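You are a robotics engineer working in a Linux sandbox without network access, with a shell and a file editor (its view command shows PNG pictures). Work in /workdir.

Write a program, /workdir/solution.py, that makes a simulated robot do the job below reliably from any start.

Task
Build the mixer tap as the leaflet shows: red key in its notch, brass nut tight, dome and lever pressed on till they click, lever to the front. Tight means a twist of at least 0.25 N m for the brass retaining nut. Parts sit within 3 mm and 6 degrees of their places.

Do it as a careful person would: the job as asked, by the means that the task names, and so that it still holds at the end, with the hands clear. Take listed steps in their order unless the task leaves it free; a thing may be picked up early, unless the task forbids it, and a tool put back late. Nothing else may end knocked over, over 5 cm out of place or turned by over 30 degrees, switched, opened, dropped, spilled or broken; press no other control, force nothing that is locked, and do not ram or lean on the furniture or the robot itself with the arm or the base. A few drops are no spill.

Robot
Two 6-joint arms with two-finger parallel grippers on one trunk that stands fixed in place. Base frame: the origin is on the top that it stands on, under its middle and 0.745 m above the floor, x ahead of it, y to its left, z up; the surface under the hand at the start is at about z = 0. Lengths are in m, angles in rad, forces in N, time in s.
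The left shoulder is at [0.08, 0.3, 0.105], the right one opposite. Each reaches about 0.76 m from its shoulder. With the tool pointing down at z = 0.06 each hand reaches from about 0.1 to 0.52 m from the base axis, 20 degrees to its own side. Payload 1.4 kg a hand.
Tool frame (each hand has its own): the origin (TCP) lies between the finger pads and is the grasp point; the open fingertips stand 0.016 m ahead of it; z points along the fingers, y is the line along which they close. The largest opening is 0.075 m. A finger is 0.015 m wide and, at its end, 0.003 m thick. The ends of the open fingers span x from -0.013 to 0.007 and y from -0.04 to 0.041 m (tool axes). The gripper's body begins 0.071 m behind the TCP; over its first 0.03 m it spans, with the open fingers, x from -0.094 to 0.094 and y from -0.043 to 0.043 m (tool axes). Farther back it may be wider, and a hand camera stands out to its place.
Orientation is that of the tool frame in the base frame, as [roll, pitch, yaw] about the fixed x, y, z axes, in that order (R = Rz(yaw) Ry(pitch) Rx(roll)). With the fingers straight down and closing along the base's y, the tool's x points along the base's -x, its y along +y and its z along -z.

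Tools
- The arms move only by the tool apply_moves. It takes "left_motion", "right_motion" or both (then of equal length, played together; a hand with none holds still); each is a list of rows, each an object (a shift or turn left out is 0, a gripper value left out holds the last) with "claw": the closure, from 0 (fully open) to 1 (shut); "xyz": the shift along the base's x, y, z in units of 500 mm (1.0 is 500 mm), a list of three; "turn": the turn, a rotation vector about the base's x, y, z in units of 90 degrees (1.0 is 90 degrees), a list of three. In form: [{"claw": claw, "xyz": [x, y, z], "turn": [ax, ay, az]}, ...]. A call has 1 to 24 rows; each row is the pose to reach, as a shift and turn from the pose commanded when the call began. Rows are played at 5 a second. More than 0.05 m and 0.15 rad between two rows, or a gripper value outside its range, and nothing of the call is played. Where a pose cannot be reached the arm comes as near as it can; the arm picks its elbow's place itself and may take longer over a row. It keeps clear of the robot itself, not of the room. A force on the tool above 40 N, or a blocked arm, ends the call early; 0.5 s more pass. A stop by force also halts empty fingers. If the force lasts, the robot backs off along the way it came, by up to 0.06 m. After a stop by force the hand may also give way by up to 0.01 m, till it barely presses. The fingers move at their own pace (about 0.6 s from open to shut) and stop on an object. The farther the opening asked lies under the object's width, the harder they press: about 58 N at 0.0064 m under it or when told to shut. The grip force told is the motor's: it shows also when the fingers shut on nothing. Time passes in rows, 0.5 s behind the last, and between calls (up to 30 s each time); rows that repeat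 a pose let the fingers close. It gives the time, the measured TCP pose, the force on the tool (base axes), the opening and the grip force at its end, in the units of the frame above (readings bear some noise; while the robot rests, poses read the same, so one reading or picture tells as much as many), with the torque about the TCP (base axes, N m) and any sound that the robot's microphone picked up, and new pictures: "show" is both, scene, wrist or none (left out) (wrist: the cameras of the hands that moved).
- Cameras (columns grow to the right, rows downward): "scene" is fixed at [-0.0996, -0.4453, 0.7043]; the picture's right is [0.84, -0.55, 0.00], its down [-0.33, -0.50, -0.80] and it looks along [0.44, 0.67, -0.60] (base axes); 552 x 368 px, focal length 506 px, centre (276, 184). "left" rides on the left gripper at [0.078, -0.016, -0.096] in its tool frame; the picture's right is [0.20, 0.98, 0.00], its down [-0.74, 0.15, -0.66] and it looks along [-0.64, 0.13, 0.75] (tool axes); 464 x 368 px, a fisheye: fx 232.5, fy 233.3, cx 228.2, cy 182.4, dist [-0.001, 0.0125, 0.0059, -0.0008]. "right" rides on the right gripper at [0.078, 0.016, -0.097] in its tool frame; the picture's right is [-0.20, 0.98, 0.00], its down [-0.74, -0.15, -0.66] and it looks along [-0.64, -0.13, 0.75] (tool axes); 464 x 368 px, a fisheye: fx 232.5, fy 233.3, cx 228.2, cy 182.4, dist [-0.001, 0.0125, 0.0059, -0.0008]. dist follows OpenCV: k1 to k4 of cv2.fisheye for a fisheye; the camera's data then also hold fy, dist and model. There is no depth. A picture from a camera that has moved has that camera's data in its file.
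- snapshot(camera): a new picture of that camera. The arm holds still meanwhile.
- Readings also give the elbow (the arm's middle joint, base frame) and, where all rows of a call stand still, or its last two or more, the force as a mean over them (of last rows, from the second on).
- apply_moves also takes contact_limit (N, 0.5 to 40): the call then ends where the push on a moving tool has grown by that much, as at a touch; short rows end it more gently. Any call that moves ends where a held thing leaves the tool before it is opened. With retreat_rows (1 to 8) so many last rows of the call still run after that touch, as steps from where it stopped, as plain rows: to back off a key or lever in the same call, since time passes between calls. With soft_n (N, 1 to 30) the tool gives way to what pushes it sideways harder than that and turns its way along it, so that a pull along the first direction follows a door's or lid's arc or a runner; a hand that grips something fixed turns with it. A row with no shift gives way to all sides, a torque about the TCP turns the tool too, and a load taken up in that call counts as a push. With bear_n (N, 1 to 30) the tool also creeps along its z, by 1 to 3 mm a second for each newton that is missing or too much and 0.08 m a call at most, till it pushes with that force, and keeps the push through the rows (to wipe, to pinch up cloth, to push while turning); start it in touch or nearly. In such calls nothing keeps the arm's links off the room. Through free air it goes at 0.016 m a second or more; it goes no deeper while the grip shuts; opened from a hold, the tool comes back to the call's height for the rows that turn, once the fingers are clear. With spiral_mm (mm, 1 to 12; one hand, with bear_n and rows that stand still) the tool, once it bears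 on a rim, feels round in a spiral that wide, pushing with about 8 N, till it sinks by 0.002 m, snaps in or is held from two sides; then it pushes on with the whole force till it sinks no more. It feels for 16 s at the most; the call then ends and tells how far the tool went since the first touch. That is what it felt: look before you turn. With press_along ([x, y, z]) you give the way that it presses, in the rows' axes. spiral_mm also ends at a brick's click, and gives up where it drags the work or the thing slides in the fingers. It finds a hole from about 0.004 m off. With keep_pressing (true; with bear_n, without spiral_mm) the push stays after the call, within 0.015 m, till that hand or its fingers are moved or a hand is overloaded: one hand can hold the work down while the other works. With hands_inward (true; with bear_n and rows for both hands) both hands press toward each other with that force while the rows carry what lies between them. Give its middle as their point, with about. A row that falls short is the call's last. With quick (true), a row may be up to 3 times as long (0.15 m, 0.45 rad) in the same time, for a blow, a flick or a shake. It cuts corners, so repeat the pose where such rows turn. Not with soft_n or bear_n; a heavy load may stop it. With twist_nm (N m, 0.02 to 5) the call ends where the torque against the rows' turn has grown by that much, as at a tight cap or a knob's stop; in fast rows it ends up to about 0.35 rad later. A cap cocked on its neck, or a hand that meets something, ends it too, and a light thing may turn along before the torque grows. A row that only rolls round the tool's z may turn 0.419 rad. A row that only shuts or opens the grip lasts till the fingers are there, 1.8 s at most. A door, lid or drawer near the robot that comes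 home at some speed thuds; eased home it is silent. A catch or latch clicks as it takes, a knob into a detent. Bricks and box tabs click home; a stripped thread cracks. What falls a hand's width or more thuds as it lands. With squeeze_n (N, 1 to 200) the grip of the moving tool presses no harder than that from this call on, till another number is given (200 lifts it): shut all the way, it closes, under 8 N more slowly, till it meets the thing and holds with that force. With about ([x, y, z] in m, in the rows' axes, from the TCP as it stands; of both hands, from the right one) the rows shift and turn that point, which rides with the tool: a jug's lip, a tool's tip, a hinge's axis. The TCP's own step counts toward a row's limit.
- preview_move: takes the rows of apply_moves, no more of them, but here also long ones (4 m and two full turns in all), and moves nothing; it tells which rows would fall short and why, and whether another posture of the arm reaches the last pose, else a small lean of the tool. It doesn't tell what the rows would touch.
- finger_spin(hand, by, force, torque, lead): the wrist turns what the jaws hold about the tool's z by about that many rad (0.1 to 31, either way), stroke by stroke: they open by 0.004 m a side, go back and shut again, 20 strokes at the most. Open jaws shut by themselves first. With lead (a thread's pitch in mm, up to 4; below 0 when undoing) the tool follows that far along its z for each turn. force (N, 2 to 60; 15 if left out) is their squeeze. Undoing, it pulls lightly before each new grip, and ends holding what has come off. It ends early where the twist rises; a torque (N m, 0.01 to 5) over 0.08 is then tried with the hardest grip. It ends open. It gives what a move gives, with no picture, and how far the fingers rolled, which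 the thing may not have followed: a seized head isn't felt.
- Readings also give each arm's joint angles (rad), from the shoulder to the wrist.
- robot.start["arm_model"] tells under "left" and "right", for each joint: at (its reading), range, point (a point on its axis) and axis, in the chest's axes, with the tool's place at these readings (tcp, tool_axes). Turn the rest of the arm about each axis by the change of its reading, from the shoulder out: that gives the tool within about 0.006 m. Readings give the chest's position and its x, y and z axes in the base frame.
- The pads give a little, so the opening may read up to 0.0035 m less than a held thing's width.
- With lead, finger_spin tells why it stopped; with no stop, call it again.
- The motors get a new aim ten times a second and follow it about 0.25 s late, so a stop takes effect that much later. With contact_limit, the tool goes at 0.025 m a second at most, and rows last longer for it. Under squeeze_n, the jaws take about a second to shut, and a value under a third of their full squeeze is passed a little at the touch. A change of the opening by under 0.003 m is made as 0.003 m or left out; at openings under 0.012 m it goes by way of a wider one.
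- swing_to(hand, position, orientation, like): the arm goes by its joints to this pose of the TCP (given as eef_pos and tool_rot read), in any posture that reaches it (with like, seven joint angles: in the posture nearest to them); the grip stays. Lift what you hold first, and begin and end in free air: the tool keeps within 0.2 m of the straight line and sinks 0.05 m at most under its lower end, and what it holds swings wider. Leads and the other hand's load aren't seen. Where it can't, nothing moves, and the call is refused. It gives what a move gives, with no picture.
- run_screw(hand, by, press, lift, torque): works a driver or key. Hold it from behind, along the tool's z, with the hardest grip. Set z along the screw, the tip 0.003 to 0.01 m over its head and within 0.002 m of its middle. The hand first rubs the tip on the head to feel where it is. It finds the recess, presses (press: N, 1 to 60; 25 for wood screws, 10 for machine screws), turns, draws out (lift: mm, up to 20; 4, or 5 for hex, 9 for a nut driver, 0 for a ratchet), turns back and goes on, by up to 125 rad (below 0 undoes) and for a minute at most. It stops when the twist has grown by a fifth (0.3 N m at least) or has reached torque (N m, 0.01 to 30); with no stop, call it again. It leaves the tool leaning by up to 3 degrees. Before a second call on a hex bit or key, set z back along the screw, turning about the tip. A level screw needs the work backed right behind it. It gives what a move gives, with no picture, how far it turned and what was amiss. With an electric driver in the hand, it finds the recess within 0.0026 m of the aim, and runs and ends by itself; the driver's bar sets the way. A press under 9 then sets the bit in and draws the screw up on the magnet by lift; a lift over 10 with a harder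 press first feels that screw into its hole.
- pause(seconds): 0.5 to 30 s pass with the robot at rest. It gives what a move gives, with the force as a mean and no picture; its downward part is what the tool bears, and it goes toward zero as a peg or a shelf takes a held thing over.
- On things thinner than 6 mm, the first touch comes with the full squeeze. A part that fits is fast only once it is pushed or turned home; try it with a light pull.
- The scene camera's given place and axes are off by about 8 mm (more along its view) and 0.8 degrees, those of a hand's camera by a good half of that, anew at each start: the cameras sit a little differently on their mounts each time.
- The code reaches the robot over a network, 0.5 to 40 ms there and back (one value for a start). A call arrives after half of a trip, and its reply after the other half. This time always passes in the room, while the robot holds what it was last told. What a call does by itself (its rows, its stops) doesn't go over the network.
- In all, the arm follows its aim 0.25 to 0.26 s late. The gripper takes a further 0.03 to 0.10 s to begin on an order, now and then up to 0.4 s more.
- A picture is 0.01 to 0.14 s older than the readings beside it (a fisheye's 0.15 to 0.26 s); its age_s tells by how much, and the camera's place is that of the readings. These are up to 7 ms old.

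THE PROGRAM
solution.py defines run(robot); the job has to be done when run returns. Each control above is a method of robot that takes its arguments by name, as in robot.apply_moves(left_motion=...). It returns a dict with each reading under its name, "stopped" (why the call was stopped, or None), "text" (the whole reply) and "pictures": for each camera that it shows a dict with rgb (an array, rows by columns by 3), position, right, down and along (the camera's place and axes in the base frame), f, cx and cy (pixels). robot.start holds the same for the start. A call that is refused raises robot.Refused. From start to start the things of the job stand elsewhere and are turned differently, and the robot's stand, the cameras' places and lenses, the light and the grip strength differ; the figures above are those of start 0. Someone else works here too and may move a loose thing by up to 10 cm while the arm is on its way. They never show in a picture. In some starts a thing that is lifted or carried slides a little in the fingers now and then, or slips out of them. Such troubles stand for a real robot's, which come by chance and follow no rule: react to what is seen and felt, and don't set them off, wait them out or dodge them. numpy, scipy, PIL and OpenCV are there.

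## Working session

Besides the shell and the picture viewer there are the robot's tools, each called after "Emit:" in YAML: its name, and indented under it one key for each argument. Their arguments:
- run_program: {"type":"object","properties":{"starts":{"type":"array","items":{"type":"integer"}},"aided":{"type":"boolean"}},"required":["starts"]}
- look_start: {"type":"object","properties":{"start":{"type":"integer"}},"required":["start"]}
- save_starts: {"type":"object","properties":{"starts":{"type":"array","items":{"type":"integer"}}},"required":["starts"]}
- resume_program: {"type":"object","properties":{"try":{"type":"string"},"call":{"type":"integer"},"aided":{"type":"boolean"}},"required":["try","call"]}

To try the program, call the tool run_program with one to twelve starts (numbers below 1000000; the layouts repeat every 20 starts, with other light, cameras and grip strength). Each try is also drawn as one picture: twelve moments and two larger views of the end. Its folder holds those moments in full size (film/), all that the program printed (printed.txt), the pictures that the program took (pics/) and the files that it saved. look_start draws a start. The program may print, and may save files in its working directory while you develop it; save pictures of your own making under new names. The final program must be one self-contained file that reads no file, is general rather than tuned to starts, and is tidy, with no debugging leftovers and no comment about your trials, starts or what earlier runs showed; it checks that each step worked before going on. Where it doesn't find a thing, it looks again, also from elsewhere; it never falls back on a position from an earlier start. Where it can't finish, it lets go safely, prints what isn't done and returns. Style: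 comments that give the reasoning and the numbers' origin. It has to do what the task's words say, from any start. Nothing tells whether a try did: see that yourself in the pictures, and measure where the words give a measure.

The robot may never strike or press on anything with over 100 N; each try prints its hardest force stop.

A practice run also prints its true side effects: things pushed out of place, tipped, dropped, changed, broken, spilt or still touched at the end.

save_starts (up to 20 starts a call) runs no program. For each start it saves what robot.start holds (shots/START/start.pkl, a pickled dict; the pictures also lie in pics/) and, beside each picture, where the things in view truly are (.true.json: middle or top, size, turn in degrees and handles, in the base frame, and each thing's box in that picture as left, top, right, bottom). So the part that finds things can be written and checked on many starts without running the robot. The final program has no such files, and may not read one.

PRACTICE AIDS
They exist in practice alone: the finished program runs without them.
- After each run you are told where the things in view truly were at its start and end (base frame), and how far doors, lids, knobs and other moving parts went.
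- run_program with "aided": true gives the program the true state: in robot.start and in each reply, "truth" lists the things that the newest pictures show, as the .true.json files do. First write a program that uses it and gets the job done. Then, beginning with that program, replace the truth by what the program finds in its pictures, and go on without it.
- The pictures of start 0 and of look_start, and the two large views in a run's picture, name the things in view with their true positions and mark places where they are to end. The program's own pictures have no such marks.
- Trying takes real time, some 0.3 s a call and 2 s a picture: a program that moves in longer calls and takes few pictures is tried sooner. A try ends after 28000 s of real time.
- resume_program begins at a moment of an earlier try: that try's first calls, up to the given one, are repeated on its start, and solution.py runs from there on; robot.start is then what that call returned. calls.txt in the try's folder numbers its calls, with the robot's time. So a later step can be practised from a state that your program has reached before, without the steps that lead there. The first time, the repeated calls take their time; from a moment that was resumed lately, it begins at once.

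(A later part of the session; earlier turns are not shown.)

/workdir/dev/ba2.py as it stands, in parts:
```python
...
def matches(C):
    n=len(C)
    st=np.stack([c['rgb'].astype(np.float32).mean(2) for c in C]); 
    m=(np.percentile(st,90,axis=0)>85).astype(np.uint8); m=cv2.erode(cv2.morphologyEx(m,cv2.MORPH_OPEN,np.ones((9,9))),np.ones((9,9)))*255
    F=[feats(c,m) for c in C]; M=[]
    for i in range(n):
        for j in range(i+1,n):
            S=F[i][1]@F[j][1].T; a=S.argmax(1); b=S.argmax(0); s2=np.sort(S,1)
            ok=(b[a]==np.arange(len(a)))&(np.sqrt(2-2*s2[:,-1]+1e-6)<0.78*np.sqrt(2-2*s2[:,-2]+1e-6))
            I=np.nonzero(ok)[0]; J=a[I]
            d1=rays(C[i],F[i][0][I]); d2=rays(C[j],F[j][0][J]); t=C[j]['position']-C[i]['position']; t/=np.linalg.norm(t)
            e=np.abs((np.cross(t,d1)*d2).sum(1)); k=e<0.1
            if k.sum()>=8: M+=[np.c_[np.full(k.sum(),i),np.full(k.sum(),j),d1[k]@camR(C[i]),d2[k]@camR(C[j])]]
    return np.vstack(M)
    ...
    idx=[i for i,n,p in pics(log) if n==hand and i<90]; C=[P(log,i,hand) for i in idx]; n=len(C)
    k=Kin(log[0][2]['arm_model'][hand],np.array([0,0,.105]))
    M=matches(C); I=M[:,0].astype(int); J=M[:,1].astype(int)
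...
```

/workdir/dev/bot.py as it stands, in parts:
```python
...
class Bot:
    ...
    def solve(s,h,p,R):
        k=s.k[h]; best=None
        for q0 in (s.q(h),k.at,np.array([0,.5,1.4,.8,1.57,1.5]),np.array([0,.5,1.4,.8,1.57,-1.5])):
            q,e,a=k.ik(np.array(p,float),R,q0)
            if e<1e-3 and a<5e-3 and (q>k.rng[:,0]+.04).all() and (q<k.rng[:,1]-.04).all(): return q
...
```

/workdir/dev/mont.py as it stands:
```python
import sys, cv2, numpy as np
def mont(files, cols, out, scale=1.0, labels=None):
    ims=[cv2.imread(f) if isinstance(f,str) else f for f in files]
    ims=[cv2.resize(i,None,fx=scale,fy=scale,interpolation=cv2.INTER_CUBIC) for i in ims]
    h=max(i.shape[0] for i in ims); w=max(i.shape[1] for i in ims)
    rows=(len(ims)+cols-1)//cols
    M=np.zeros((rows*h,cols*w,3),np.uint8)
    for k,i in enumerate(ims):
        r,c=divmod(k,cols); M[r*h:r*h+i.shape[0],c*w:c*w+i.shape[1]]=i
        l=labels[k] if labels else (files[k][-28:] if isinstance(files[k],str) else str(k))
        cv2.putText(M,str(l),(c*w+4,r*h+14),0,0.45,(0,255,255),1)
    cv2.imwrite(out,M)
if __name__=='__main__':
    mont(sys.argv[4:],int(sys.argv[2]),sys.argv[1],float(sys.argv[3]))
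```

View /workdir/viz/a.png

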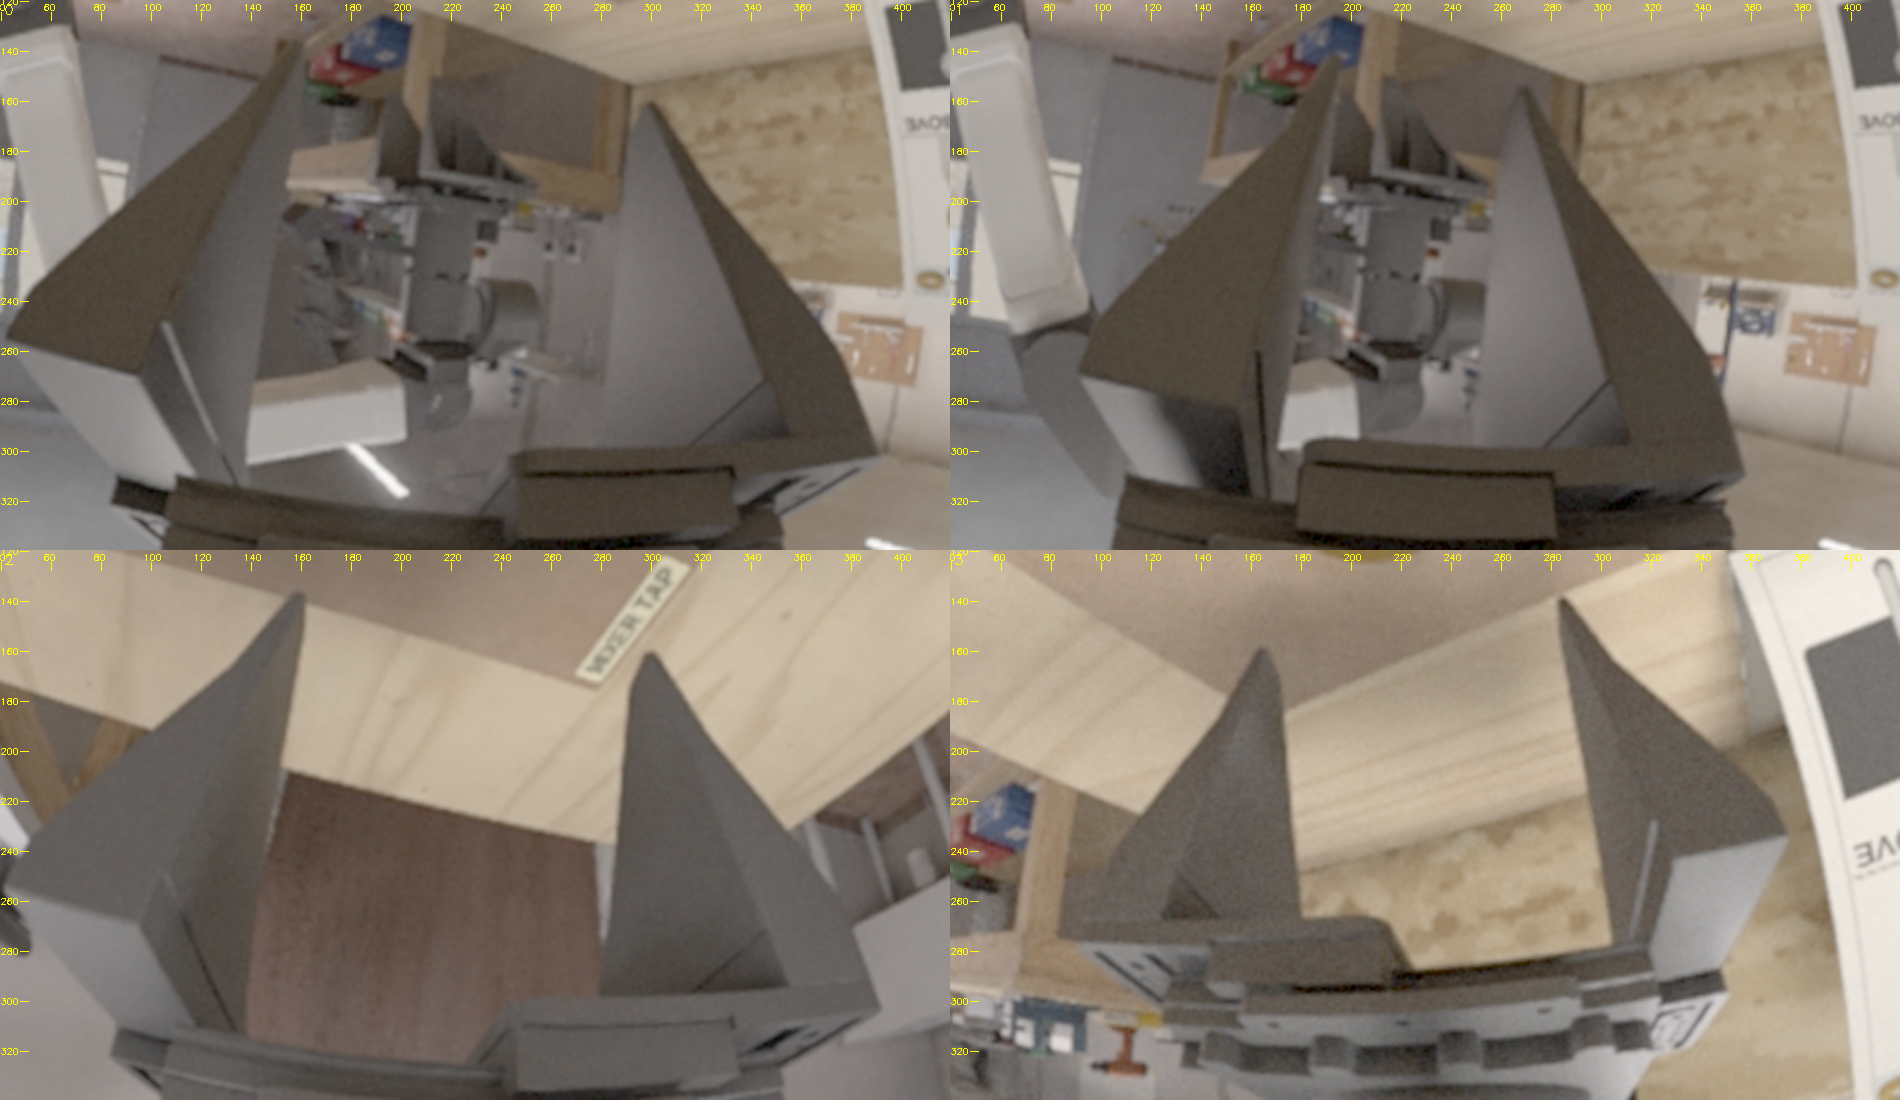

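```bash
cd /workdir; cat > src/10_math.py <<'E'
import itertools

import cv2
import numpy as np
from scipy.optimize import least_squares
from scipy.spatial.transform import Rotation

MM = 0.001
DEG = np.pi / 180
UP = np.array([0.0, 0.0, 1.0])


class Setback(Exception):
    """A step did not work out; the text says what was seen or felt."""


# ---------------------------------------------------------------- poses
# A pose is a 4 x 4 matrix. All helpers also take stacks of them.

def pose_of(position=(0, 0, 0), rotation=None):
    position = np.asarray(position, float)
    rotation = np.eye(3) if rotation is None else rotation
    pose = np.zeros(np.broadcast_shapes(position.shape[:-1], rotation.shape[:-2]) + (4, 4))
    pose[..., :3, :3], pose[..., :3, 3], pose[..., 3, 3] = rotation, position, 1
    return pose


def shift(x=0.0, y=0.0, z=0.0):
    return pose_of(np.stack(np.broadcast_arrays(x, y, z), -1))


def turn(axis, angle):
    """The pose that turns about x (0), y (1) or z (2)."""
    i, j = (axis + 1) % 3, (axis + 2) % 3
    pose = np.tile(np.eye(4), np.shape(angle) + (1, 1))
    pose[..., i, i] = pose[..., j, j] = np.cos(angle)
    pose[..., j, i], pose[..., i, j] = np.sin(angle), -np.sin(angle)
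    return pose


def twist(values):
    """The pose for a shift (first three values) and a rotation vector."""
    values = np.asarray(values, float)
    return pose_of(values[:3], cv2.Rodrigues(values[3:].copy())[0])


def inverse(pose):
    return np.linalg.inv(pose)


def carry(pose, points):
    return np.asarray(points, float) @ np.swapaxes(pose[..., :3, :3], -1, -2) + pose[..., None, :3, 3] \
        if np.ndim(points) > 1 else pose[..., :3, :3] @ np.asarray(points, float) + pose[..., :3, 3]


def gap(start, goal):
    """Shift and rotation vector from one pose to another, in base axes."""
    spin = Rotation.from_matrix(goal[:3, :3] @ start[:3, :3].T).as_rotvec()
    return np.r_[goal[:3, 3] - start[:3, 3], spin]


def moved(pose, change):
    """The pose after a change as gap() gives it."""
    return pose_of(pose[:3, 3] + change[:3], twist(change)[:3, :3] @ pose[:3, :3])


def blend(start, goal, steps):
    change = gap(start, goal)
    return np.array([moved(start, change * k / steps) for k in range(1, steps + 1)])


def yaw_of(pose):
    return np.arctan2(pose[1, 0] - pose[0, 1], pose[0, 0] + pose[1, 1])


def lean_of(pose):
    return np.arccos(np.clip(pose[2, 2], -1, 1))


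def wrap(angle):
    return (angle + np.pi) % (2 * np.pi) - np.pi


def unit(vectors):
    return vectors / (np.linalg.norm(vectors, axis=-1, keepdims=True) + 1e-12)


def length(vectors):
    return np.linalg.norm(vectors, axis=-1)


# ---------------------------------------------------------------- arm kinematics
# Link sizes and joint ranges are those of robot.start["arm_model"], with the
# angles counted from the posture "upper arm upright, fingers straight down".

FINGERS_DOWN = turn(1, np.pi)
SHOULDER = np.array([0.02, 0.0, 0.105])
UPPER_ARM = 0.264
FOREARM = np.array([0.245, 0.0, 0.06])
WRIST_DROP = 0.074
WRIST_TO_TCP = np.array([0.044, 0.0, 0.1663])
JOINT_LOW = np.array([-2.58, -1.536, -1.536, -3.107, -1.536, -2.059])
JOINT_HIGH = np.array([2.58, 2.059, 1.483, -0.035, 1.536, 2.059])


def chain(foot, joints):
    """Poses of the elbow, the forearm's end and the tool at these joint angles."""
    q = np.moveaxis(np.asarray(joints, float), -1, 0)
    elbow = shift(*foot) @ turn(2, q[0]) @ shift(*SHOULDER) @ turn(1, q[1]) @ shift(z=UPPER_ARM)
    wrist = elbow @ turn(1, q[2]) @ shift(*FOREARM) @ turn(1, q[3])
    tool = wrist @ shift(z=-WRIST_DROP) @ turn(0, q[4]) @ turn(2, q[5]) @ FINGERS_DOWN
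    return elbow, wrist, tool @ shift(*WRIST_TO_TCP)


def joints_for(foot, tool):
    """Joint angles (elbow up) for a tool pose; NaN where it is too far away."""
    centre = carry(tool, -WRIST_TO_TCP) - foot
    swing = np.arctan2(centre[..., 1], centre[..., 0])
    r = turn(2, -swing) @ tool @ FINGERS_DOWN
    pitch = np.arctan2(r[..., 0, 2], r[..., 2, 2])
    side = -np.arcsin(np.clip(r[..., 1, 2], -1, 1))
    roll = np.arctan2(r[..., 1, 0], r[..., 1, 1])
    out = np.hypot(centre[..., 0], centre[..., 1]) + WRIST_DROP * np.sin(pitch) - SHOULDER[0]
    high = centre[..., 2] + WRIST_DROP * np.cos(pitch) - SHOULDER[2]
    fore = length(FOREARM)
    with np.errstate(invalid="ignore"):
        bend = np.arccos((out ** 2 + high ** 2 - UPPER_ARM ** 2 - fore ** 2) / (2 * UPPER_ARM * fore))
    lift = np.arctan2(out, high) - np.arctan2(fore * np.sin(bend), UPPER_ARM + fore * np.cos(bend))
    elbow = bend - np.arctan2(FOREARM[0], FOREARM[2])
    return np.stack([swing, lift, elbow, pitch - lift - elbow, side, roll], -1)


def joint_room(joints):
    """Least distance of any joint from its end stop; negative where out of reach."""
    return np.nan_to_num(np.minimum(joints - JOINT_LOW, JOINT_HIGH - joints).min(-1), nan=-1.0)


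def leaning(heading, lean):
    """Tool orientation whose fingers lean from straight down toward a heading.

    The jaws then close level, and the camera looks from the near side.
    """
    return turn(2, heading) @ turn(1, -np.asarray(lean)) @ FINGERS_DOWN
E
cat > src/20_view.py <<'E'


# ---------------------------------------------------------------- pictures

class View:
    """A picture with the best known pose of its camera (axes: right, down, along)."""

    def __init__(self, picture):
        self.rgb = np.asarray(picture["rgb"])
        self.focal = np.array([picture["f"], picture.get("fy", picture["f"])])
        self.centre = np.array([picture["cx"], picture["cy"]])
        self.bend = np.r_[picture["dist"][::-1], 1] if picture.get("model") == "fisheye" else None
        u, _, v = np.linalg.svd(np.column_stack([picture[k] for k in ("right", "down", "along")]))
        self.pose = pose_of(picture["position"], u @ v)
        self.hand = self.reading = self.opening = self.tool = None

        # Brightness and two colour differences, doubled: brass and bare board
        # often differ in colour alone.
        red, green, blue = np.moveaxis(cv2.GaussianBlur(self.rgb.astype(np.float32), (0, 0), 0.6), -1, 0)
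        grey = (red + green + blue) / 3
        self.tones = np.dstack([grey, red - green, (red + green) / 2 - blue])
        self.in_frame = np.ones(grey.shape, np.uint8)
        if self.bend is not None:
            rows, columns = np.indices(grey.shape)
            self.in_frame[np.hypot(columns - self.centre[0], rows - self.centre[1]) > self.focal[0] * 1.02] = 0
        self.clear = self.in_frame

    @property
    def eye(self):
        return self.pose[:3, 3]

    def project(self, points):
        local = (np.asarray(points, float) - self.eye) @ self.pose[:3, :3]
        if self.bend is None:
            return self.centre + self.focal * local[..., :2] / np.maximum(local[..., 2:], 1e-6)
        across = length(local[..., :2]) + 1e-12
        angle = np.minimum(np.arctan2(across, local[..., 2]), 1.7)
        return self.centre + self.focal * local[..., :2] * (angle * np.polyval(self.bend, angle ** 2) / across)[..., None]

    def own_rays(self, pixels):
        """Unit rays through pixels, in the camera's axes."""
        flat = (np.asarray(pixels, float) - self.centre) / self.focal
        if self.bend is None:
            return unit(np.concatenate([flat, np.ones_like(flat[..., :1])], -1))
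        seen = angle = length(flat)[..., None] + 1e-12
        for _ in range(5):
            angle = seen / np.polyval(self.bend, angle ** 2)
        return np.concatenate([flat * np.sin(angle) / seen, np.cos(angle)], -1)

    def rays(self, pixels):
        return self.own_rays(pixels) @ self.pose[:3, :3].T

    def on_level(self, pixels, height):
        """Where the rays through pixels meet the level plane at this height."""
        rays = self.rays(pixels)
        return self.eye + rays * (height - self.eye[2]) / np.minimum(rays[..., 2:], -1e-3)

    def shows(self, pixels, mask=None):
        return sample(self.clear if mask is None else mask, pixels, cv2.INTER_NEAREST) > 0


def sample(image, pixels, how=cv2.INTER_LINEAR):
    """The image's values at an array of pixels; zero outside it."""
    flat = np.asarray(pixels, np.float32).reshape(-1, 2)
    count = len(flat)
    # cv2.remap wants a map with sides under 32768.
    grid = np.zeros((count // 1024 + 1, 1024, 2), np.float32)
    grid.reshape(-1, 2)[:count] = flat
    values = cv2.remap(image, grid, None, how)
    return values.reshape((-1,) + image.shape[2:])[:count].reshape(np.shape(pixels)[:-1] + image.shape[2:])


# ---------------------------------------------------------------- shapes
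# Every solid gives its contours as seen from an eye (points and directions)
# and tells which points lie inside it.

class Lathe:
    """A solid of revolution about z, from a closed anticlockwise profile.

    The profile's corners are (radius, height) in mm; those with a third
    entry are sharp and show as rings.
    """

    CELL = 0.25

    def __init__(self, profile, pose=None):
        self.pose = np.eye(4) if pose is None else pose
        corners = np.array([corner[:2] for corner in profile], float)
        sharp = [len(corner) > 2 for corner in profile]
        self.rings = corners[sharp] * MM
        sides = np.roll(corners, -1, 0) - corners
        normals = unit(np.column_stack([sides[:, 1], -sides[:, 0]]))
        smooth = unit(normals + np.roll(normals, 1, 0))
        self.walls = []
        for k, side in enumerate(sides):
            following = (k + 1) % len(sides)
            first = normals[k] if sharp[k] else smooth[k]
            last = normals[k] if sharp[following] else smooth[following]
            if max(first[0], last[0]) > 0.05:
                part = np.linspace(0, 1, int(length(side) / 1.5) + 2)[:, None]
                self.walls.append(((corners[k] + part * side) * MM, unit(first + part * (last - first))))
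        self.low = corners[:, 1].min() - 1
        cells = np.round((corners - [0, self.low]) / self.CELL).astype(np.int32)
        section = cv2.fillPoly(np.zeros(cells.max(0)[::-1] + 5, np.uint8), [cells], 1)
        self.section = cv2.erode(section, np.ones((5, 5), np.uint8))

    def contours(self, eye, spacing):
        points, directions = [np.zeros((0, 3))], [np.zeros((0, 3))]
        for radius, height in self.rings:
            angle = np.linspace(0, 2 * np.pi, max(8, int(2 * np.pi * radius / spacing)), endpoint=False)
            points.append(np.column_stack([radius * np.cos(angle), radius * np.sin(angle), np.full_like(angle, height)]))
            directions.append(np.column_stack([-np.sin(angle), np.cos(angle), 0 * angle]))
        away, bearing = np.hypot(eye[0], eye[1]) + 1e-9, np.arctan2(eye[1], eye[0])
        for places, normals in self.walls:
            # The outline is where the surface's normal is square to the line
            # of sight. Solve for the angle on a fine profile, then thin it out.
            fine = np.linspace(0, len(places) - 1, 12 * len(places))
            r, h, nr, nh = (np.interp(fine, np.arange(len(places)), v) for v in (*places.T, *normals.T))
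            cosine = (nr * r + nh * (h - eye[2])) / (np.maximum(nr, 1e-6) * away)
            r, h, nr, nh, cosine = (v[np.abs(cosine) <= 1] for v in (r, h, nr, nh, cosine))
            for hand in (-1, 1) if len(r) > 1 else ():
                angle = bearing + hand * np.arccos(cosine)
                point = np.column_stack([r * np.cos(angle), r * np.sin(angle), h])
                normal = np.column_stack([nr * np.cos(angle), nr * np.sin(angle), nh])
                direction = unit(np.cross(normal, point - eye))
                run = np.r_[0, np.cumsum(np.abs((np.diff(point, axis=0) * direction[1:]).sum(1)))]
                keep = np.unique(np.searchsorted(run, np.arange(spacing / 2, run[-1], spacing)))
                points.append(point[keep])
                directions.append(direction[keep])
        return np.vstack(points), np.vstack(directions)

    def holds(self, points):
        cells = np.stack([np.hypot(points[..., 0], points[..., 1]) / MM, points[..., 2] / MM - self.low], -1)
        return sample(self.section, cells / self.CELL, cv2.INTER_NEAREST) > 0


class Block:
    """A box between two corners (mm); its edges stop short of rounded corners."""

    def __init__(self, low, high, pose=None, rounded=0.0):
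        self.pose = np.eye(4) if pose is None else pose
        self.low, self.high, self.rounded = np.array(low) * MM, np.array(high) * MM, rounded * MM

    def contours(self, eye, spacing):
        points, directions = [], []
        for axis in range(2 if self.rounded else 3):
            first, last = self.low[axis] + self.rounded, self.high[axis] - self.rounded
            count = max(1, int(round((last - first) / spacing)))
            for sides in itertools.product((self.low, self.high), repeat=2):
                edge = np.empty((count, 3))
                edge[:, axis] = first + (np.arange(count) + 0.5) * (last - first) / count
                for side, other in zip(sides, ((axis + 1) % 3, (axis + 2) % 3)):
                    edge[:, other] = side[other]
                points.append(edge)
                directions.append(np.tile(np.eye(3)[axis], (count, 1)))
        return np.vstack(points), np.vstack(directions)

    def holds(self, points):
        return ((points > self.low + 0.2 * MM) & (points < self.high - 0.2 * MM)).all(-1)


def rod(start, end, radius):
    """A round bar between two points (mm) whose ends do not show."""
    start, end = np.array(start, float), np.array(end, float)
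    along = unit(end - start)
    size = length(end - start)
    axes = np.column_stack([[1, 0, 0], np.cross(along, [1, 0, 0]), along])
    bar = Lathe([(0, 0), (radius, 0, 1), (radius, size, 1), (0, size)], pose_of(start * MM, axes))
    bar.rings = []
    return bar


def inside(shape, points):
    """Which points (in the shape's axes) lie in any of its solids."""
    return np.any([solid.holds(carry(inverse(solid.pose), points)) for solid in shape], 0)


def seen_contours(shape, eye, spacing, hiding=()):
    """The contours of a list of solids that an eye can see, in the shape's axes.

    hiding lists other shapes, with their poses in these axes.
    """
    points, directions = [], []
    for solid in shape:
        own, along = solid.contours(carry(inverse(solid.pose), eye), spacing)
        points.append(carry(solid.pose, own))
        directions.append(along @ solid.pose[:3, :3].T)
    points, directions = np.vstack(points), np.vstack(directions)
    # Step toward the eye: finely near by, where the walls are thin.
    steps = np.r_[np.arange(1, 60, 1.2), np.arange(60, 200, 4)] * MM
    sight = points[:, None] + unit(eye - points)[:, None] * np.minimum(steps, length(eye - points)[:, None])[..., None]
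    hidden = inside(shape, sight).any(1)
    for other, pose in hiding:
        hidden |= inside(other, carry(inverse(pose), sight)).any(1)
    return points[~hidden], directions[~hidden]


# ---------------------------------------------------------------- fitting contours to edges

STEP_PX = 0.5


def edge_peaks(view, pixels, normals, reach, mask=None):
    """Edges across a contour: their offsets (px) and their strengths (0 to 1)."""
    offsets = np.arange(-reach - 1.5, reach + 1.51, STEP_PX)
    line = pixels[:, None] + normals[:, None] * offsets[:, None]
    along = np.column_stack([-normals[:, 1], normals[:, 0]])[:, None]
    strips = np.array([sample(view.tones, line + k * along) for k in (-2, -1, 0, 1, 2)])
    tones = strips.mean(0)
    across = length(tones[:, 2:] - tones[:, :-2])
    # An edge that runs the contour's way changes across it, not along it.
    lengthwise = length(strips[3:].mean(0) - strips[:2].mean(0))[:, 1:-1] / 3
    slope = np.maximum(across - 0.7 * lengthwise, 0) / (tones[:, 1:-1, 0] + 25)
    before, here, after = slope[:, :-2], slope[:, 1:-1], slope[:, 2:]
    peak = (here > before) & (here >= after) & view.shows(line[:, 2:-2], mask)
    fine = np.clip(0.5 * (before - after) / np.minimum(before - 2 * here + after, -1e-9), -0.5, 0.5)
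    # Grain gives slopes of about 0.01, so 0.035 counts as half an edge.
    return offsets[2:-2] + fine * STEP_PX, peak * here ** 2 / (here ** 2 + 0.035 ** 2)


def match_edges(offsets, strengths, slopes, centre, spread, rng, tolerance=0.6):
    """The parameters that lay contour points on edges, and how well each then lies.

    A point moves by slopes @ x pixels. The parameters are scaled so that their
    prior is a unit normal about centre; they are searched within spread of 0.
    """
    order = np.argsort(-strengths, 1)[:, :max(4, offsets.shape[1] // 7)]
    grid = np.arange(offsets.min() - 2, offsets.max() + 2, STEP_PX)
    offsets, strengths = np.take_along_axis(offsets, order, 1), np.take_along_axis(strengths, order, 1)
    rows = np.arange(len(slopes))
    x, scatter = np.zeros(len(centre)), np.eye(len(centre)) * spread ** 2
    widest = np.percentile(length(slopes), 75) * spread
    # Random search, narrowing as the edges are blurred less.
    for blur in np.geomspace(max(widest / 3, 0.8), 0.8, 6) if widest > 0.8 else ():
        table = (strengths[:, None] * np.exp(-0.5 * ((grid[:, None] - offsets[:, None]) / blur) ** 2)).max(2)
        trials = np.vstack([x, rng.multivariate_normal(x, scatter, 250 * len(x))])
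        cells = np.clip(np.rint((trials @ slopes.T - grid[0]) / STEP_PX), 0, len(grid) - 1).astype(int)
        score = table[rows, cells].sum(1) - ((trials - centre) ** 2).sum(1)
        best = trials[np.argsort(-score)[:10 * len(x)]]
        x, scatter = best[0], np.atleast_2d(np.cov(best.T)) * 1.5 + np.eye(len(x)) * 1e-4
    # Then least squares on the nearest edges. Neighbouring points share their
    # errors, so each counts as if it were good to only 1.5 px.
    for blur in np.geomspace(1.0, tolerance, 8):
        support = strengths * np.exp(-0.5 * ((offsets - (slopes @ x)[:, None]) / blur) ** 2)
        nearest = support.argmax(1)
        weighted = slopes.T * support[rows, nearest] / 1.5 ** 2
        x = np.linalg.solve(weighted @ slopes + np.eye(len(x)), weighted @ offsets[rows, nearest] + centre)
    return x, support[rows, nearest]


def fit_contours(views, contours, place, size, start=None, rounds=3, spread=1.0, whole_frame=False):
    """Fit size parameters (each with a unit normal prior) to the edges in views.

    contours(view, x) gives the points and directions to be matched, and
    place(view, x, points) puts such points into the base frame. Returns the
    parameters and the support (0 to 1) of each point, view by view.
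    """
    rng = np.random.default_rng(0)
    x = np.zeros(size) if start is None else np.array(start, float)
    for _ in range(rounds):
        seen = []
        for view in views:
            points, directions = contours(view, x)
            pixels = view.project(place(view, x, points))
            along = view.project(place(view, x, points + directions * 1e-4)) - pixels
            keep = view.shows(pixels, view.in_frame if whole_frame else None) & (length(along) > 0.005)
            points, pixels, along = points[keep], pixels[keep], unit(along[keep])
            normals = np.column_stack([along[:, 1], -along[:, 0]])
            slopes = np.column_stack([((view.project(place(view, x + 1e-3 * e, points)) - pixels) * normals).sum(1)
                                      for e in np.eye(size)]) / 1e-3
            seen.append((pixels, normals, slopes))
        slopes = np.vstack([entry[2] for entry in seen])
        if len(slopes) < 10:
            return x, [np.zeros(0) for _ in views]
        reach = np.ceil(np.clip(2.5 * spread * np.percentile(length(slopes), 90), 3, 40))
        peaks = [edge_peaks(view, pixels, normals, reach, view.in_frame if whole_frame else None)
                 for view, (pixels, normals, _) in zip(views, seen)]
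        step, support = match_edges(*(np.vstack(part) for part in zip(*peaks)), slopes, -x, spread, rng)
        x = x + step
        spread *= 0.3
    return x, np.split(support, np.cumsum([len(entry[0]) for entry in seen])[:-1])


def fit_shape(views, shape, guess, doubt, hiding=(), rider=None, rounds=3, spacing_px=2.5):
    """The pose of a shape near a guess, and the share of its contours that show.

    doubt gives how far off the guess may be: three shifts and three turns in
    the shape's own axes, zero for what is known. If the shape rides on
    something, rider(view) gives that thing's pose and the guess is relative to it.
    """
    basis = np.diag(doubt)[:, np.flatnonzero(doubt)]

    def pose_in(view, x):
        return (np.eye(4) if rider is None else rider(view)) @ guess @ twist(basis @ x)

    def contours(view, x):
        back = inverse(pose_in(view, x))
        eye = carry(back, view.eye)
        return seen_contours(shape, eye, spacing_px * length(eye) / view.focal[0],
                             [(other, back @ pose) for other, pose in hiding])

    x, support = fit_contours(views, contours, lambda view, x, points: carry(pose_in(view, x), points),
                              basis.shape[1], rounds=rounds)
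    support = np.concatenate(support)
    return guess @ twist(basis @ x), support.sum() / max(len(support), 30)
E
cat > dev/lib.py <<'E'
import glob,pickle,json,sys,time
sys.path.insert(0,'/workdir/dev')
from mont import mont
for _f in sorted(glob.glob('/workdir/src/*.py')): exec(compile(open(_f).read(),_f,'exec'))
np.set_printoptions(precision=4,suppress=True,linewidth=170)
def L(run):
    return pickle.load(open(glob.glob('/workdir/runs/%03d*/log.pkl'%run)[0] if isinstance(run,int) else '/workdir/runs/%s/log.pkl'%run,'rb'))
def state(log,i):
    while 'left_eef_pos' not in log[i][2]: i-=1
    return log[i][2]
def read_pose(r,h): return pose_of(r[h+'_eef_pos'],Rotation.from_euler('xyz',r[h+'_tool_rot']).as_matrix())
def V(log,i,cam=None):
    d=log[i][2]['pictures']; cam=cam or list(d)[0]; v=View(d[cam])
    if cam!='scene':
        s=state(log,i); v.hand=cam; v.reading=read_pose(s,cam); v.tool=v.reading; v.opening=s[cam+'_gripper_width']; v.mount=inverse(v.reading)@v.pose
    return v
def gam(im,g=0.7): return (255*(im/255.)**g).astype(np.uint8)
def draw(v,pts=(),centre=None,half=None,out=400,g=0.7,rot=None):
    """pts: list of Nx3 base-frame arrays; upright crop about centre (+-half m) or the whole picture"""
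    cols=[(0,255,0),(0,0,255),(255,128,0),(0,255,255),(255,0,255)]
    if centre is None:
        s=out/368; im=cv2.resize(gam(v.rgb[...,::-1],g),None,fx=s,fy=s,interpolation=cv2.INTER_CUBIC); f=lambda P:(v.project(P)+.5)*s-.5
    else:
        T=np.array(centre,float); a=unit(T-v.eye); r=unit(np.cross(a,UP)); d=np.cross(a,r); res=2*half/out; D=length(T-v.eye)
        x,y=np.meshgrid((np.arange(out)-out/2)*res,(np.arange(out)-out/2)*res)
        im=gam(sample(v.rgb,v.project(T+x[...,None]*r+y[...,None]*d),cv2.INTER_CUBIC)[...,::-1],g).copy()
        f=lambda P:np.c_[(P-v.eye)@r,(P-v.eye)@d]/((P-v.eye)@a)[:,None]*D/res+out/2
    for k,P in enumerate(pts):
        if len(P):
            for u in f(np.asarray(P)):
                if np.abs(u).max()<5000: cv2.circle(im,(int(u[0]*16),int(u[1]*16)),12,cols[k%5],-1,cv2.LINE_AA,4)
    if centre is None and v.hand and rot is not False: im=cv2.rotate(im,cv2.ROTATE_180)
    return im
def outline(v,shape,pose,px=4,hiding=()):
    back=inverse(pose); e=carry(back,v.eye)
    return carry(pose,seen_contours(shape,e,px*length(e)/v.focal[0],[(o,back@p) for o,p in hiding])[0])
def start(s): return [('start',{},pickle.load(open('/workdir/shots/%d/start.pkl'%s,'rb')))]
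E
cat > /tmp/t.py <<'E'
exec(open('dev/lib.py').read())
log=L(4)
for i in (13,36,45):
    T=read_pose(state(log,i),'left'); q=joints_for(np.array([.06,.3,0]),T); print(q,state(log,i)['left_joint angles'],np.abs(chain(np.array([.06,.3,0]),q)[2]-T).max())
for h in('left','right'):
    M=np.array([np.r_[V(start(s),0,h).mount[:3,3]*1000,Rotation.from_matrix(V(start(s),0,h).mount[:3,:3]).as_rotvec()/DEG] for s in range(20)]); print(h,M.mean(0),M.std(0))
v=V(log,39); v.pose=v.mount@np.eye(4); v.pose[:3,3]+=[-.0085,.0008,.0065]
for y,px in ((-.0375,[(159,137),(161,150),(152,215),(140,280),(106,248),(95,268)]),(.0375,[(299,161),(293,172),(288,220),(281,290),(346,272),(355,293)])):
    r=v.rays(px); print(y,(v.eye+r*((y-v.eye[1])/r[:,1:2]))*1000)
E
python3 /tmp/t.py
```

```text
[-0.0951  0.111  -0.1981 -0.3016 -0.3577 -0.7082] [0.094, 0.112, 0.0, 1.372, 1.269, 1.213, -0.709] 3.3306690738754696e-16
[ 0.4209  0.5484 -0.5361 -0.2177  0.2842  0.9472] [-0.421, 0.55, 0.0, 1.031, 1.356, 1.855, 0.946] 2.220446049250313e-16
[ 0.3289  0.0741  0.158  -0.2329  0.0042 -1.3815] [-0.33, 0.073, 0.0, 1.73, 1.339, 1.574, -1.382] 2.419939248987646e-16
left [ 78.3015 -16.2205 -97.0165 -34.3421 -27.9532  74.7141] [0.6213 0.514  0.3579 0.0543 0.0753 0.0545]
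right [ 78.2406  16.1749 -95.9404 -29.4754 -36.2621  96.8295] [0.4579 0.5011 0.1094 0.0604 0.0631 0.0582]
-0.0375 [[ 10.3312 -37.5      4.941 ]
 [ -1.2304 -37.5     10.8721]
 [-28.8987 -37.5    -10.8705]
 [-40.2608 -37.5    -44.4466]
 [ 15.9926 -37.5    -60.8765]
 [ 18.4686 -37.5    -68.3494]]
0.0375 [[  6.3587  37.5     11.6895]
 [ -2.4178  37.5     12.6747]
 [-20.8975  37.5     -7.971 ]
 [-43.5649  37.5    -40.6701]
 [ 11.2334  37.5    -58.4354]
 [ 12.5684  37.5    -67.1319]]
```

```bash
cd /workdir; cat > dev/finger.py <<'E'
exec(open('/workdir/dev/lib.py').read())
# finger polyline corners (x, y outward, z) mm
G0=dict(B0=(-11,0,10),B1=(-42,0,-40),T0=(-6,0,15),T1=(5,1.5,15),K=(8,5,-6),O=(14,20,-45),I=(12,0,-50),I0=(6,0,10))
names=list(G0); free=[(n,a) for n in names for a in range(3) if not(a==1 and G0[n][1]==0) and not(a==2 and n in('B1','O','I','I0'))]
SEG=[('B0','B1',24),('B0','T0',2),('T0','T1',2),('T1','K',10),('K','O',20),('I0','I',14)]
def geom(g):
    G={n:np.array(G0[n],float) for n in names}
    for (n,a),d in zip(free,g): G[n][a]+=d
    P=[];D=[]
    for a,b,n in SEG:
        t=(np.arange(n)+.5)[:,None]/n; P.append(G[a]+t*(G[b]-G[a])); D.append(np.tile(unit(G[b]-G[a]),(n,1)))
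    return G,np.vstack(P)*MM,np.vstack(D)
def both(P,w): return np.vstack([P+[0,w/2,0],P*[1,-1,1]-[0,w/2,0]])
l4,l5=L(4),L(5); groups=[]
for h in('left','right'):
    vs=[V(l4,i,h) for i in range(len(l4)) if h in (l4[i][2].get('pictures') or {}) and i<90]
    vs+=[V(l5,i,h) for i in ((9,) if h=='left' else (28,32,54,58,80,84))]
    groups.append(vs)
for s in range(1,20):
    for h in('left','right'): groups.append([V(start(s),0,h)])
for g in groups:
    for v in g: v.pose=g[0].mount.copy()
g=np.zeros(len(free)); X=np.zeros((len(groups),3)); X[0]=[-8.5,.8,6.5]; X[1]=[4,3.7,-10]
def fitmount(vs,g,x0,spread):
    _,P,D=geom(g)
    x,s=fit_contours(vs,lambda v,x:(both(P,v.opening),both(D,0)),lambda v,x,p:p-x*0.005,3,x0/5,spread=spread)
    return x*5,np.concatenate(s).mean()
def joint(ks,g,X,blur):
    obs=[]
    _,P,D=geom(g)
    for k in ks:
        for v in groups[k]:
            p=both(P,v.opening)-X[k]*MM; u=v.project(p); t=unit(v.project(p+both(D,0)*1e-4)-u); n=np.c_[t[:,1],-t[:,0]]
            o,s=edge_peaks(v,u,n,3*blur+1); s=s*np.exp(-.5*(o/blur)**2); j=s.argmax(1); r=np.arange(len(j))
            obs.append((k,v,u+n*o[r,j][:,None],n,np.sqrt(s[r,j])))
    def res(z):
        _,P,D=geom(z[:len(g)]); Y=z[len(g):].reshape(-1,3); Y=dict(zip(ks,Y))
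        return np.concatenate([((v.project(both(P,v.opening)-Y[k]*MM)-u)*n).sum(1)*w for k,v,u,n,w in obs]+[z[:len(g)]/3,(z[len(g):]-(0 if len(ks)>2 else X[ks].ravel()))/(3 if len(ks)>2 else .3)])
    r=least_squares(res,np.r_[g,X[ks].ravel()],loss='soft_l1',f_scale=.5,max_nfev=6); X=X.copy(); X[ks]=r.x[len(g):].reshape(-1,3)
    return r.x[:len(g)],X,np.sqrt(np.mean(r.fun**2))
for blur in (5,4,3,2,1.5,1,1): g,X,e=joint([0,1],g,X,blur)
print(e,X[:2])
for k in range(2,len(groups)): X[k],q=fitmount(groups[k],g,X[k],1.3); print(X[k].round(1),round(q,2),end=' | ')
for blur in (1.5,1,1): g,X,e=joint(list(range(len(groups))),g,X,blur)
print(); print(e,X[:2],'mean',X[0::2].mean(0),X[1::2].mean(0),X.std(0)); print({n:p.round(1) for n,p in geom(g)[0].items()})
_,P,D=geom(g)
sel=[(0,groups[0][11]),(1,groups[1][2]),(1,groups[1][-2]),(5,groups[5][0])]
mont([draw(v,[both(P,v.opening)-X[k]*MM],out=800)[100:560,80:940] for k,v in sel],2,'viz/a.png')
E
time python3 dev/finger.py
```

```text
0.4372367447817068 [[ -7.7718   1.028    7.2511]
 [  2.4687   3.4327 -10.815 ]]
[-0.1 -0.1 -0. ] 0.71 | [  3.3  -2.  -11.1] 0.72 | [-8.2  0.2 -1.5] 0.65 | [ 3.9 -5.4 -7.4] 0.74 | [-3.2  3.9  4.1] 0.62 | [-7.  -0.  -0.6] 0.59 | [-1.5  2.8 -4.3] 0.67 | [-4.  -3.3 -2.5] 0.71 | [-6.2 -2.4  4.7] 0.59 | [-3.5  0.2  4.4] 0.65 | [ 5.  -1.7 -0.7] 0.63 | [-5.8  1.   7.6] 0.62 | [-1.7 -2.5  2.1] 0.74 | [-0.4 -1.7  2.9] 0.69 | [7.2 1.  2.5] 0.64 | [ 2.3  0.1 -6.4] 0.67 | [ 3.5 -0.3 -7.7] 0.56 | [ 1.9  0.9 -5.2] 0.65 | [-6.4  0.5  3.9] 0.68 | [-0.9  3.5  1.9] 0.66 | [ 0.5 -5.8  0.4] 0.66 | [ 2.8  0.  -8.1] 0.59 | [-5.8  3.  -3.5] 0.62 | [-3.4 -0.9  4.4] 0.63 | [-1.7 -0.3  0.7] 0.64 | [-4.8 -3.3  2.7] 0.67 | [ 0.7  0.3 -5.5] 0.65 | [-2.9  1.1 -5.8] 0.59 | [-3.5  1.4 -0. ] 0.67 | [-6.8  0.2  6.4] 0.57 | [ 4.1  2.1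 -2.4] 0.71 | [-2.5  2.1 -3. ] 0.56 | [-3.6  1.1  2.7] 0.68 | [ 0.9  4.4 -4.3] 0.66 | [-4.9  8.   9.6] 0.61 | [ 2.9  2.8 -3.6] 0.68 | [ 3.6 -1.1 -0.4] 0.67 | [-5.4 -2.1  3.8] 0.65 | 
0.43172748211931933 [[ -6.3197   1.0614   7.9451]
 [  3.9187   3.3833 -10.1724]] mean [-0.071   0.6001  1.28  ] [ 0.1025  0.0042 -1.0899] [4.0215 2.6155 5.1392]
{'B0': array([-11. ,   0. ,   5.1]), 'B1': array([-42.5,   0. , -40. ]), 'T0': array([-3.9,  0. , 12.9]), 'T1': array([ 9.3,  0.3, 16.5]), 'K': array([  8.8,   6.2, -14.3]), 'O': array([  9.8,  17.9, -45. ]), 'I': array([ 12.4,   0. , -50. ]), 'I0': array([ 6.6,  0. , 10. ])}
real	0m14.753s
user	0m19.285s
sys	0m0.642s
```

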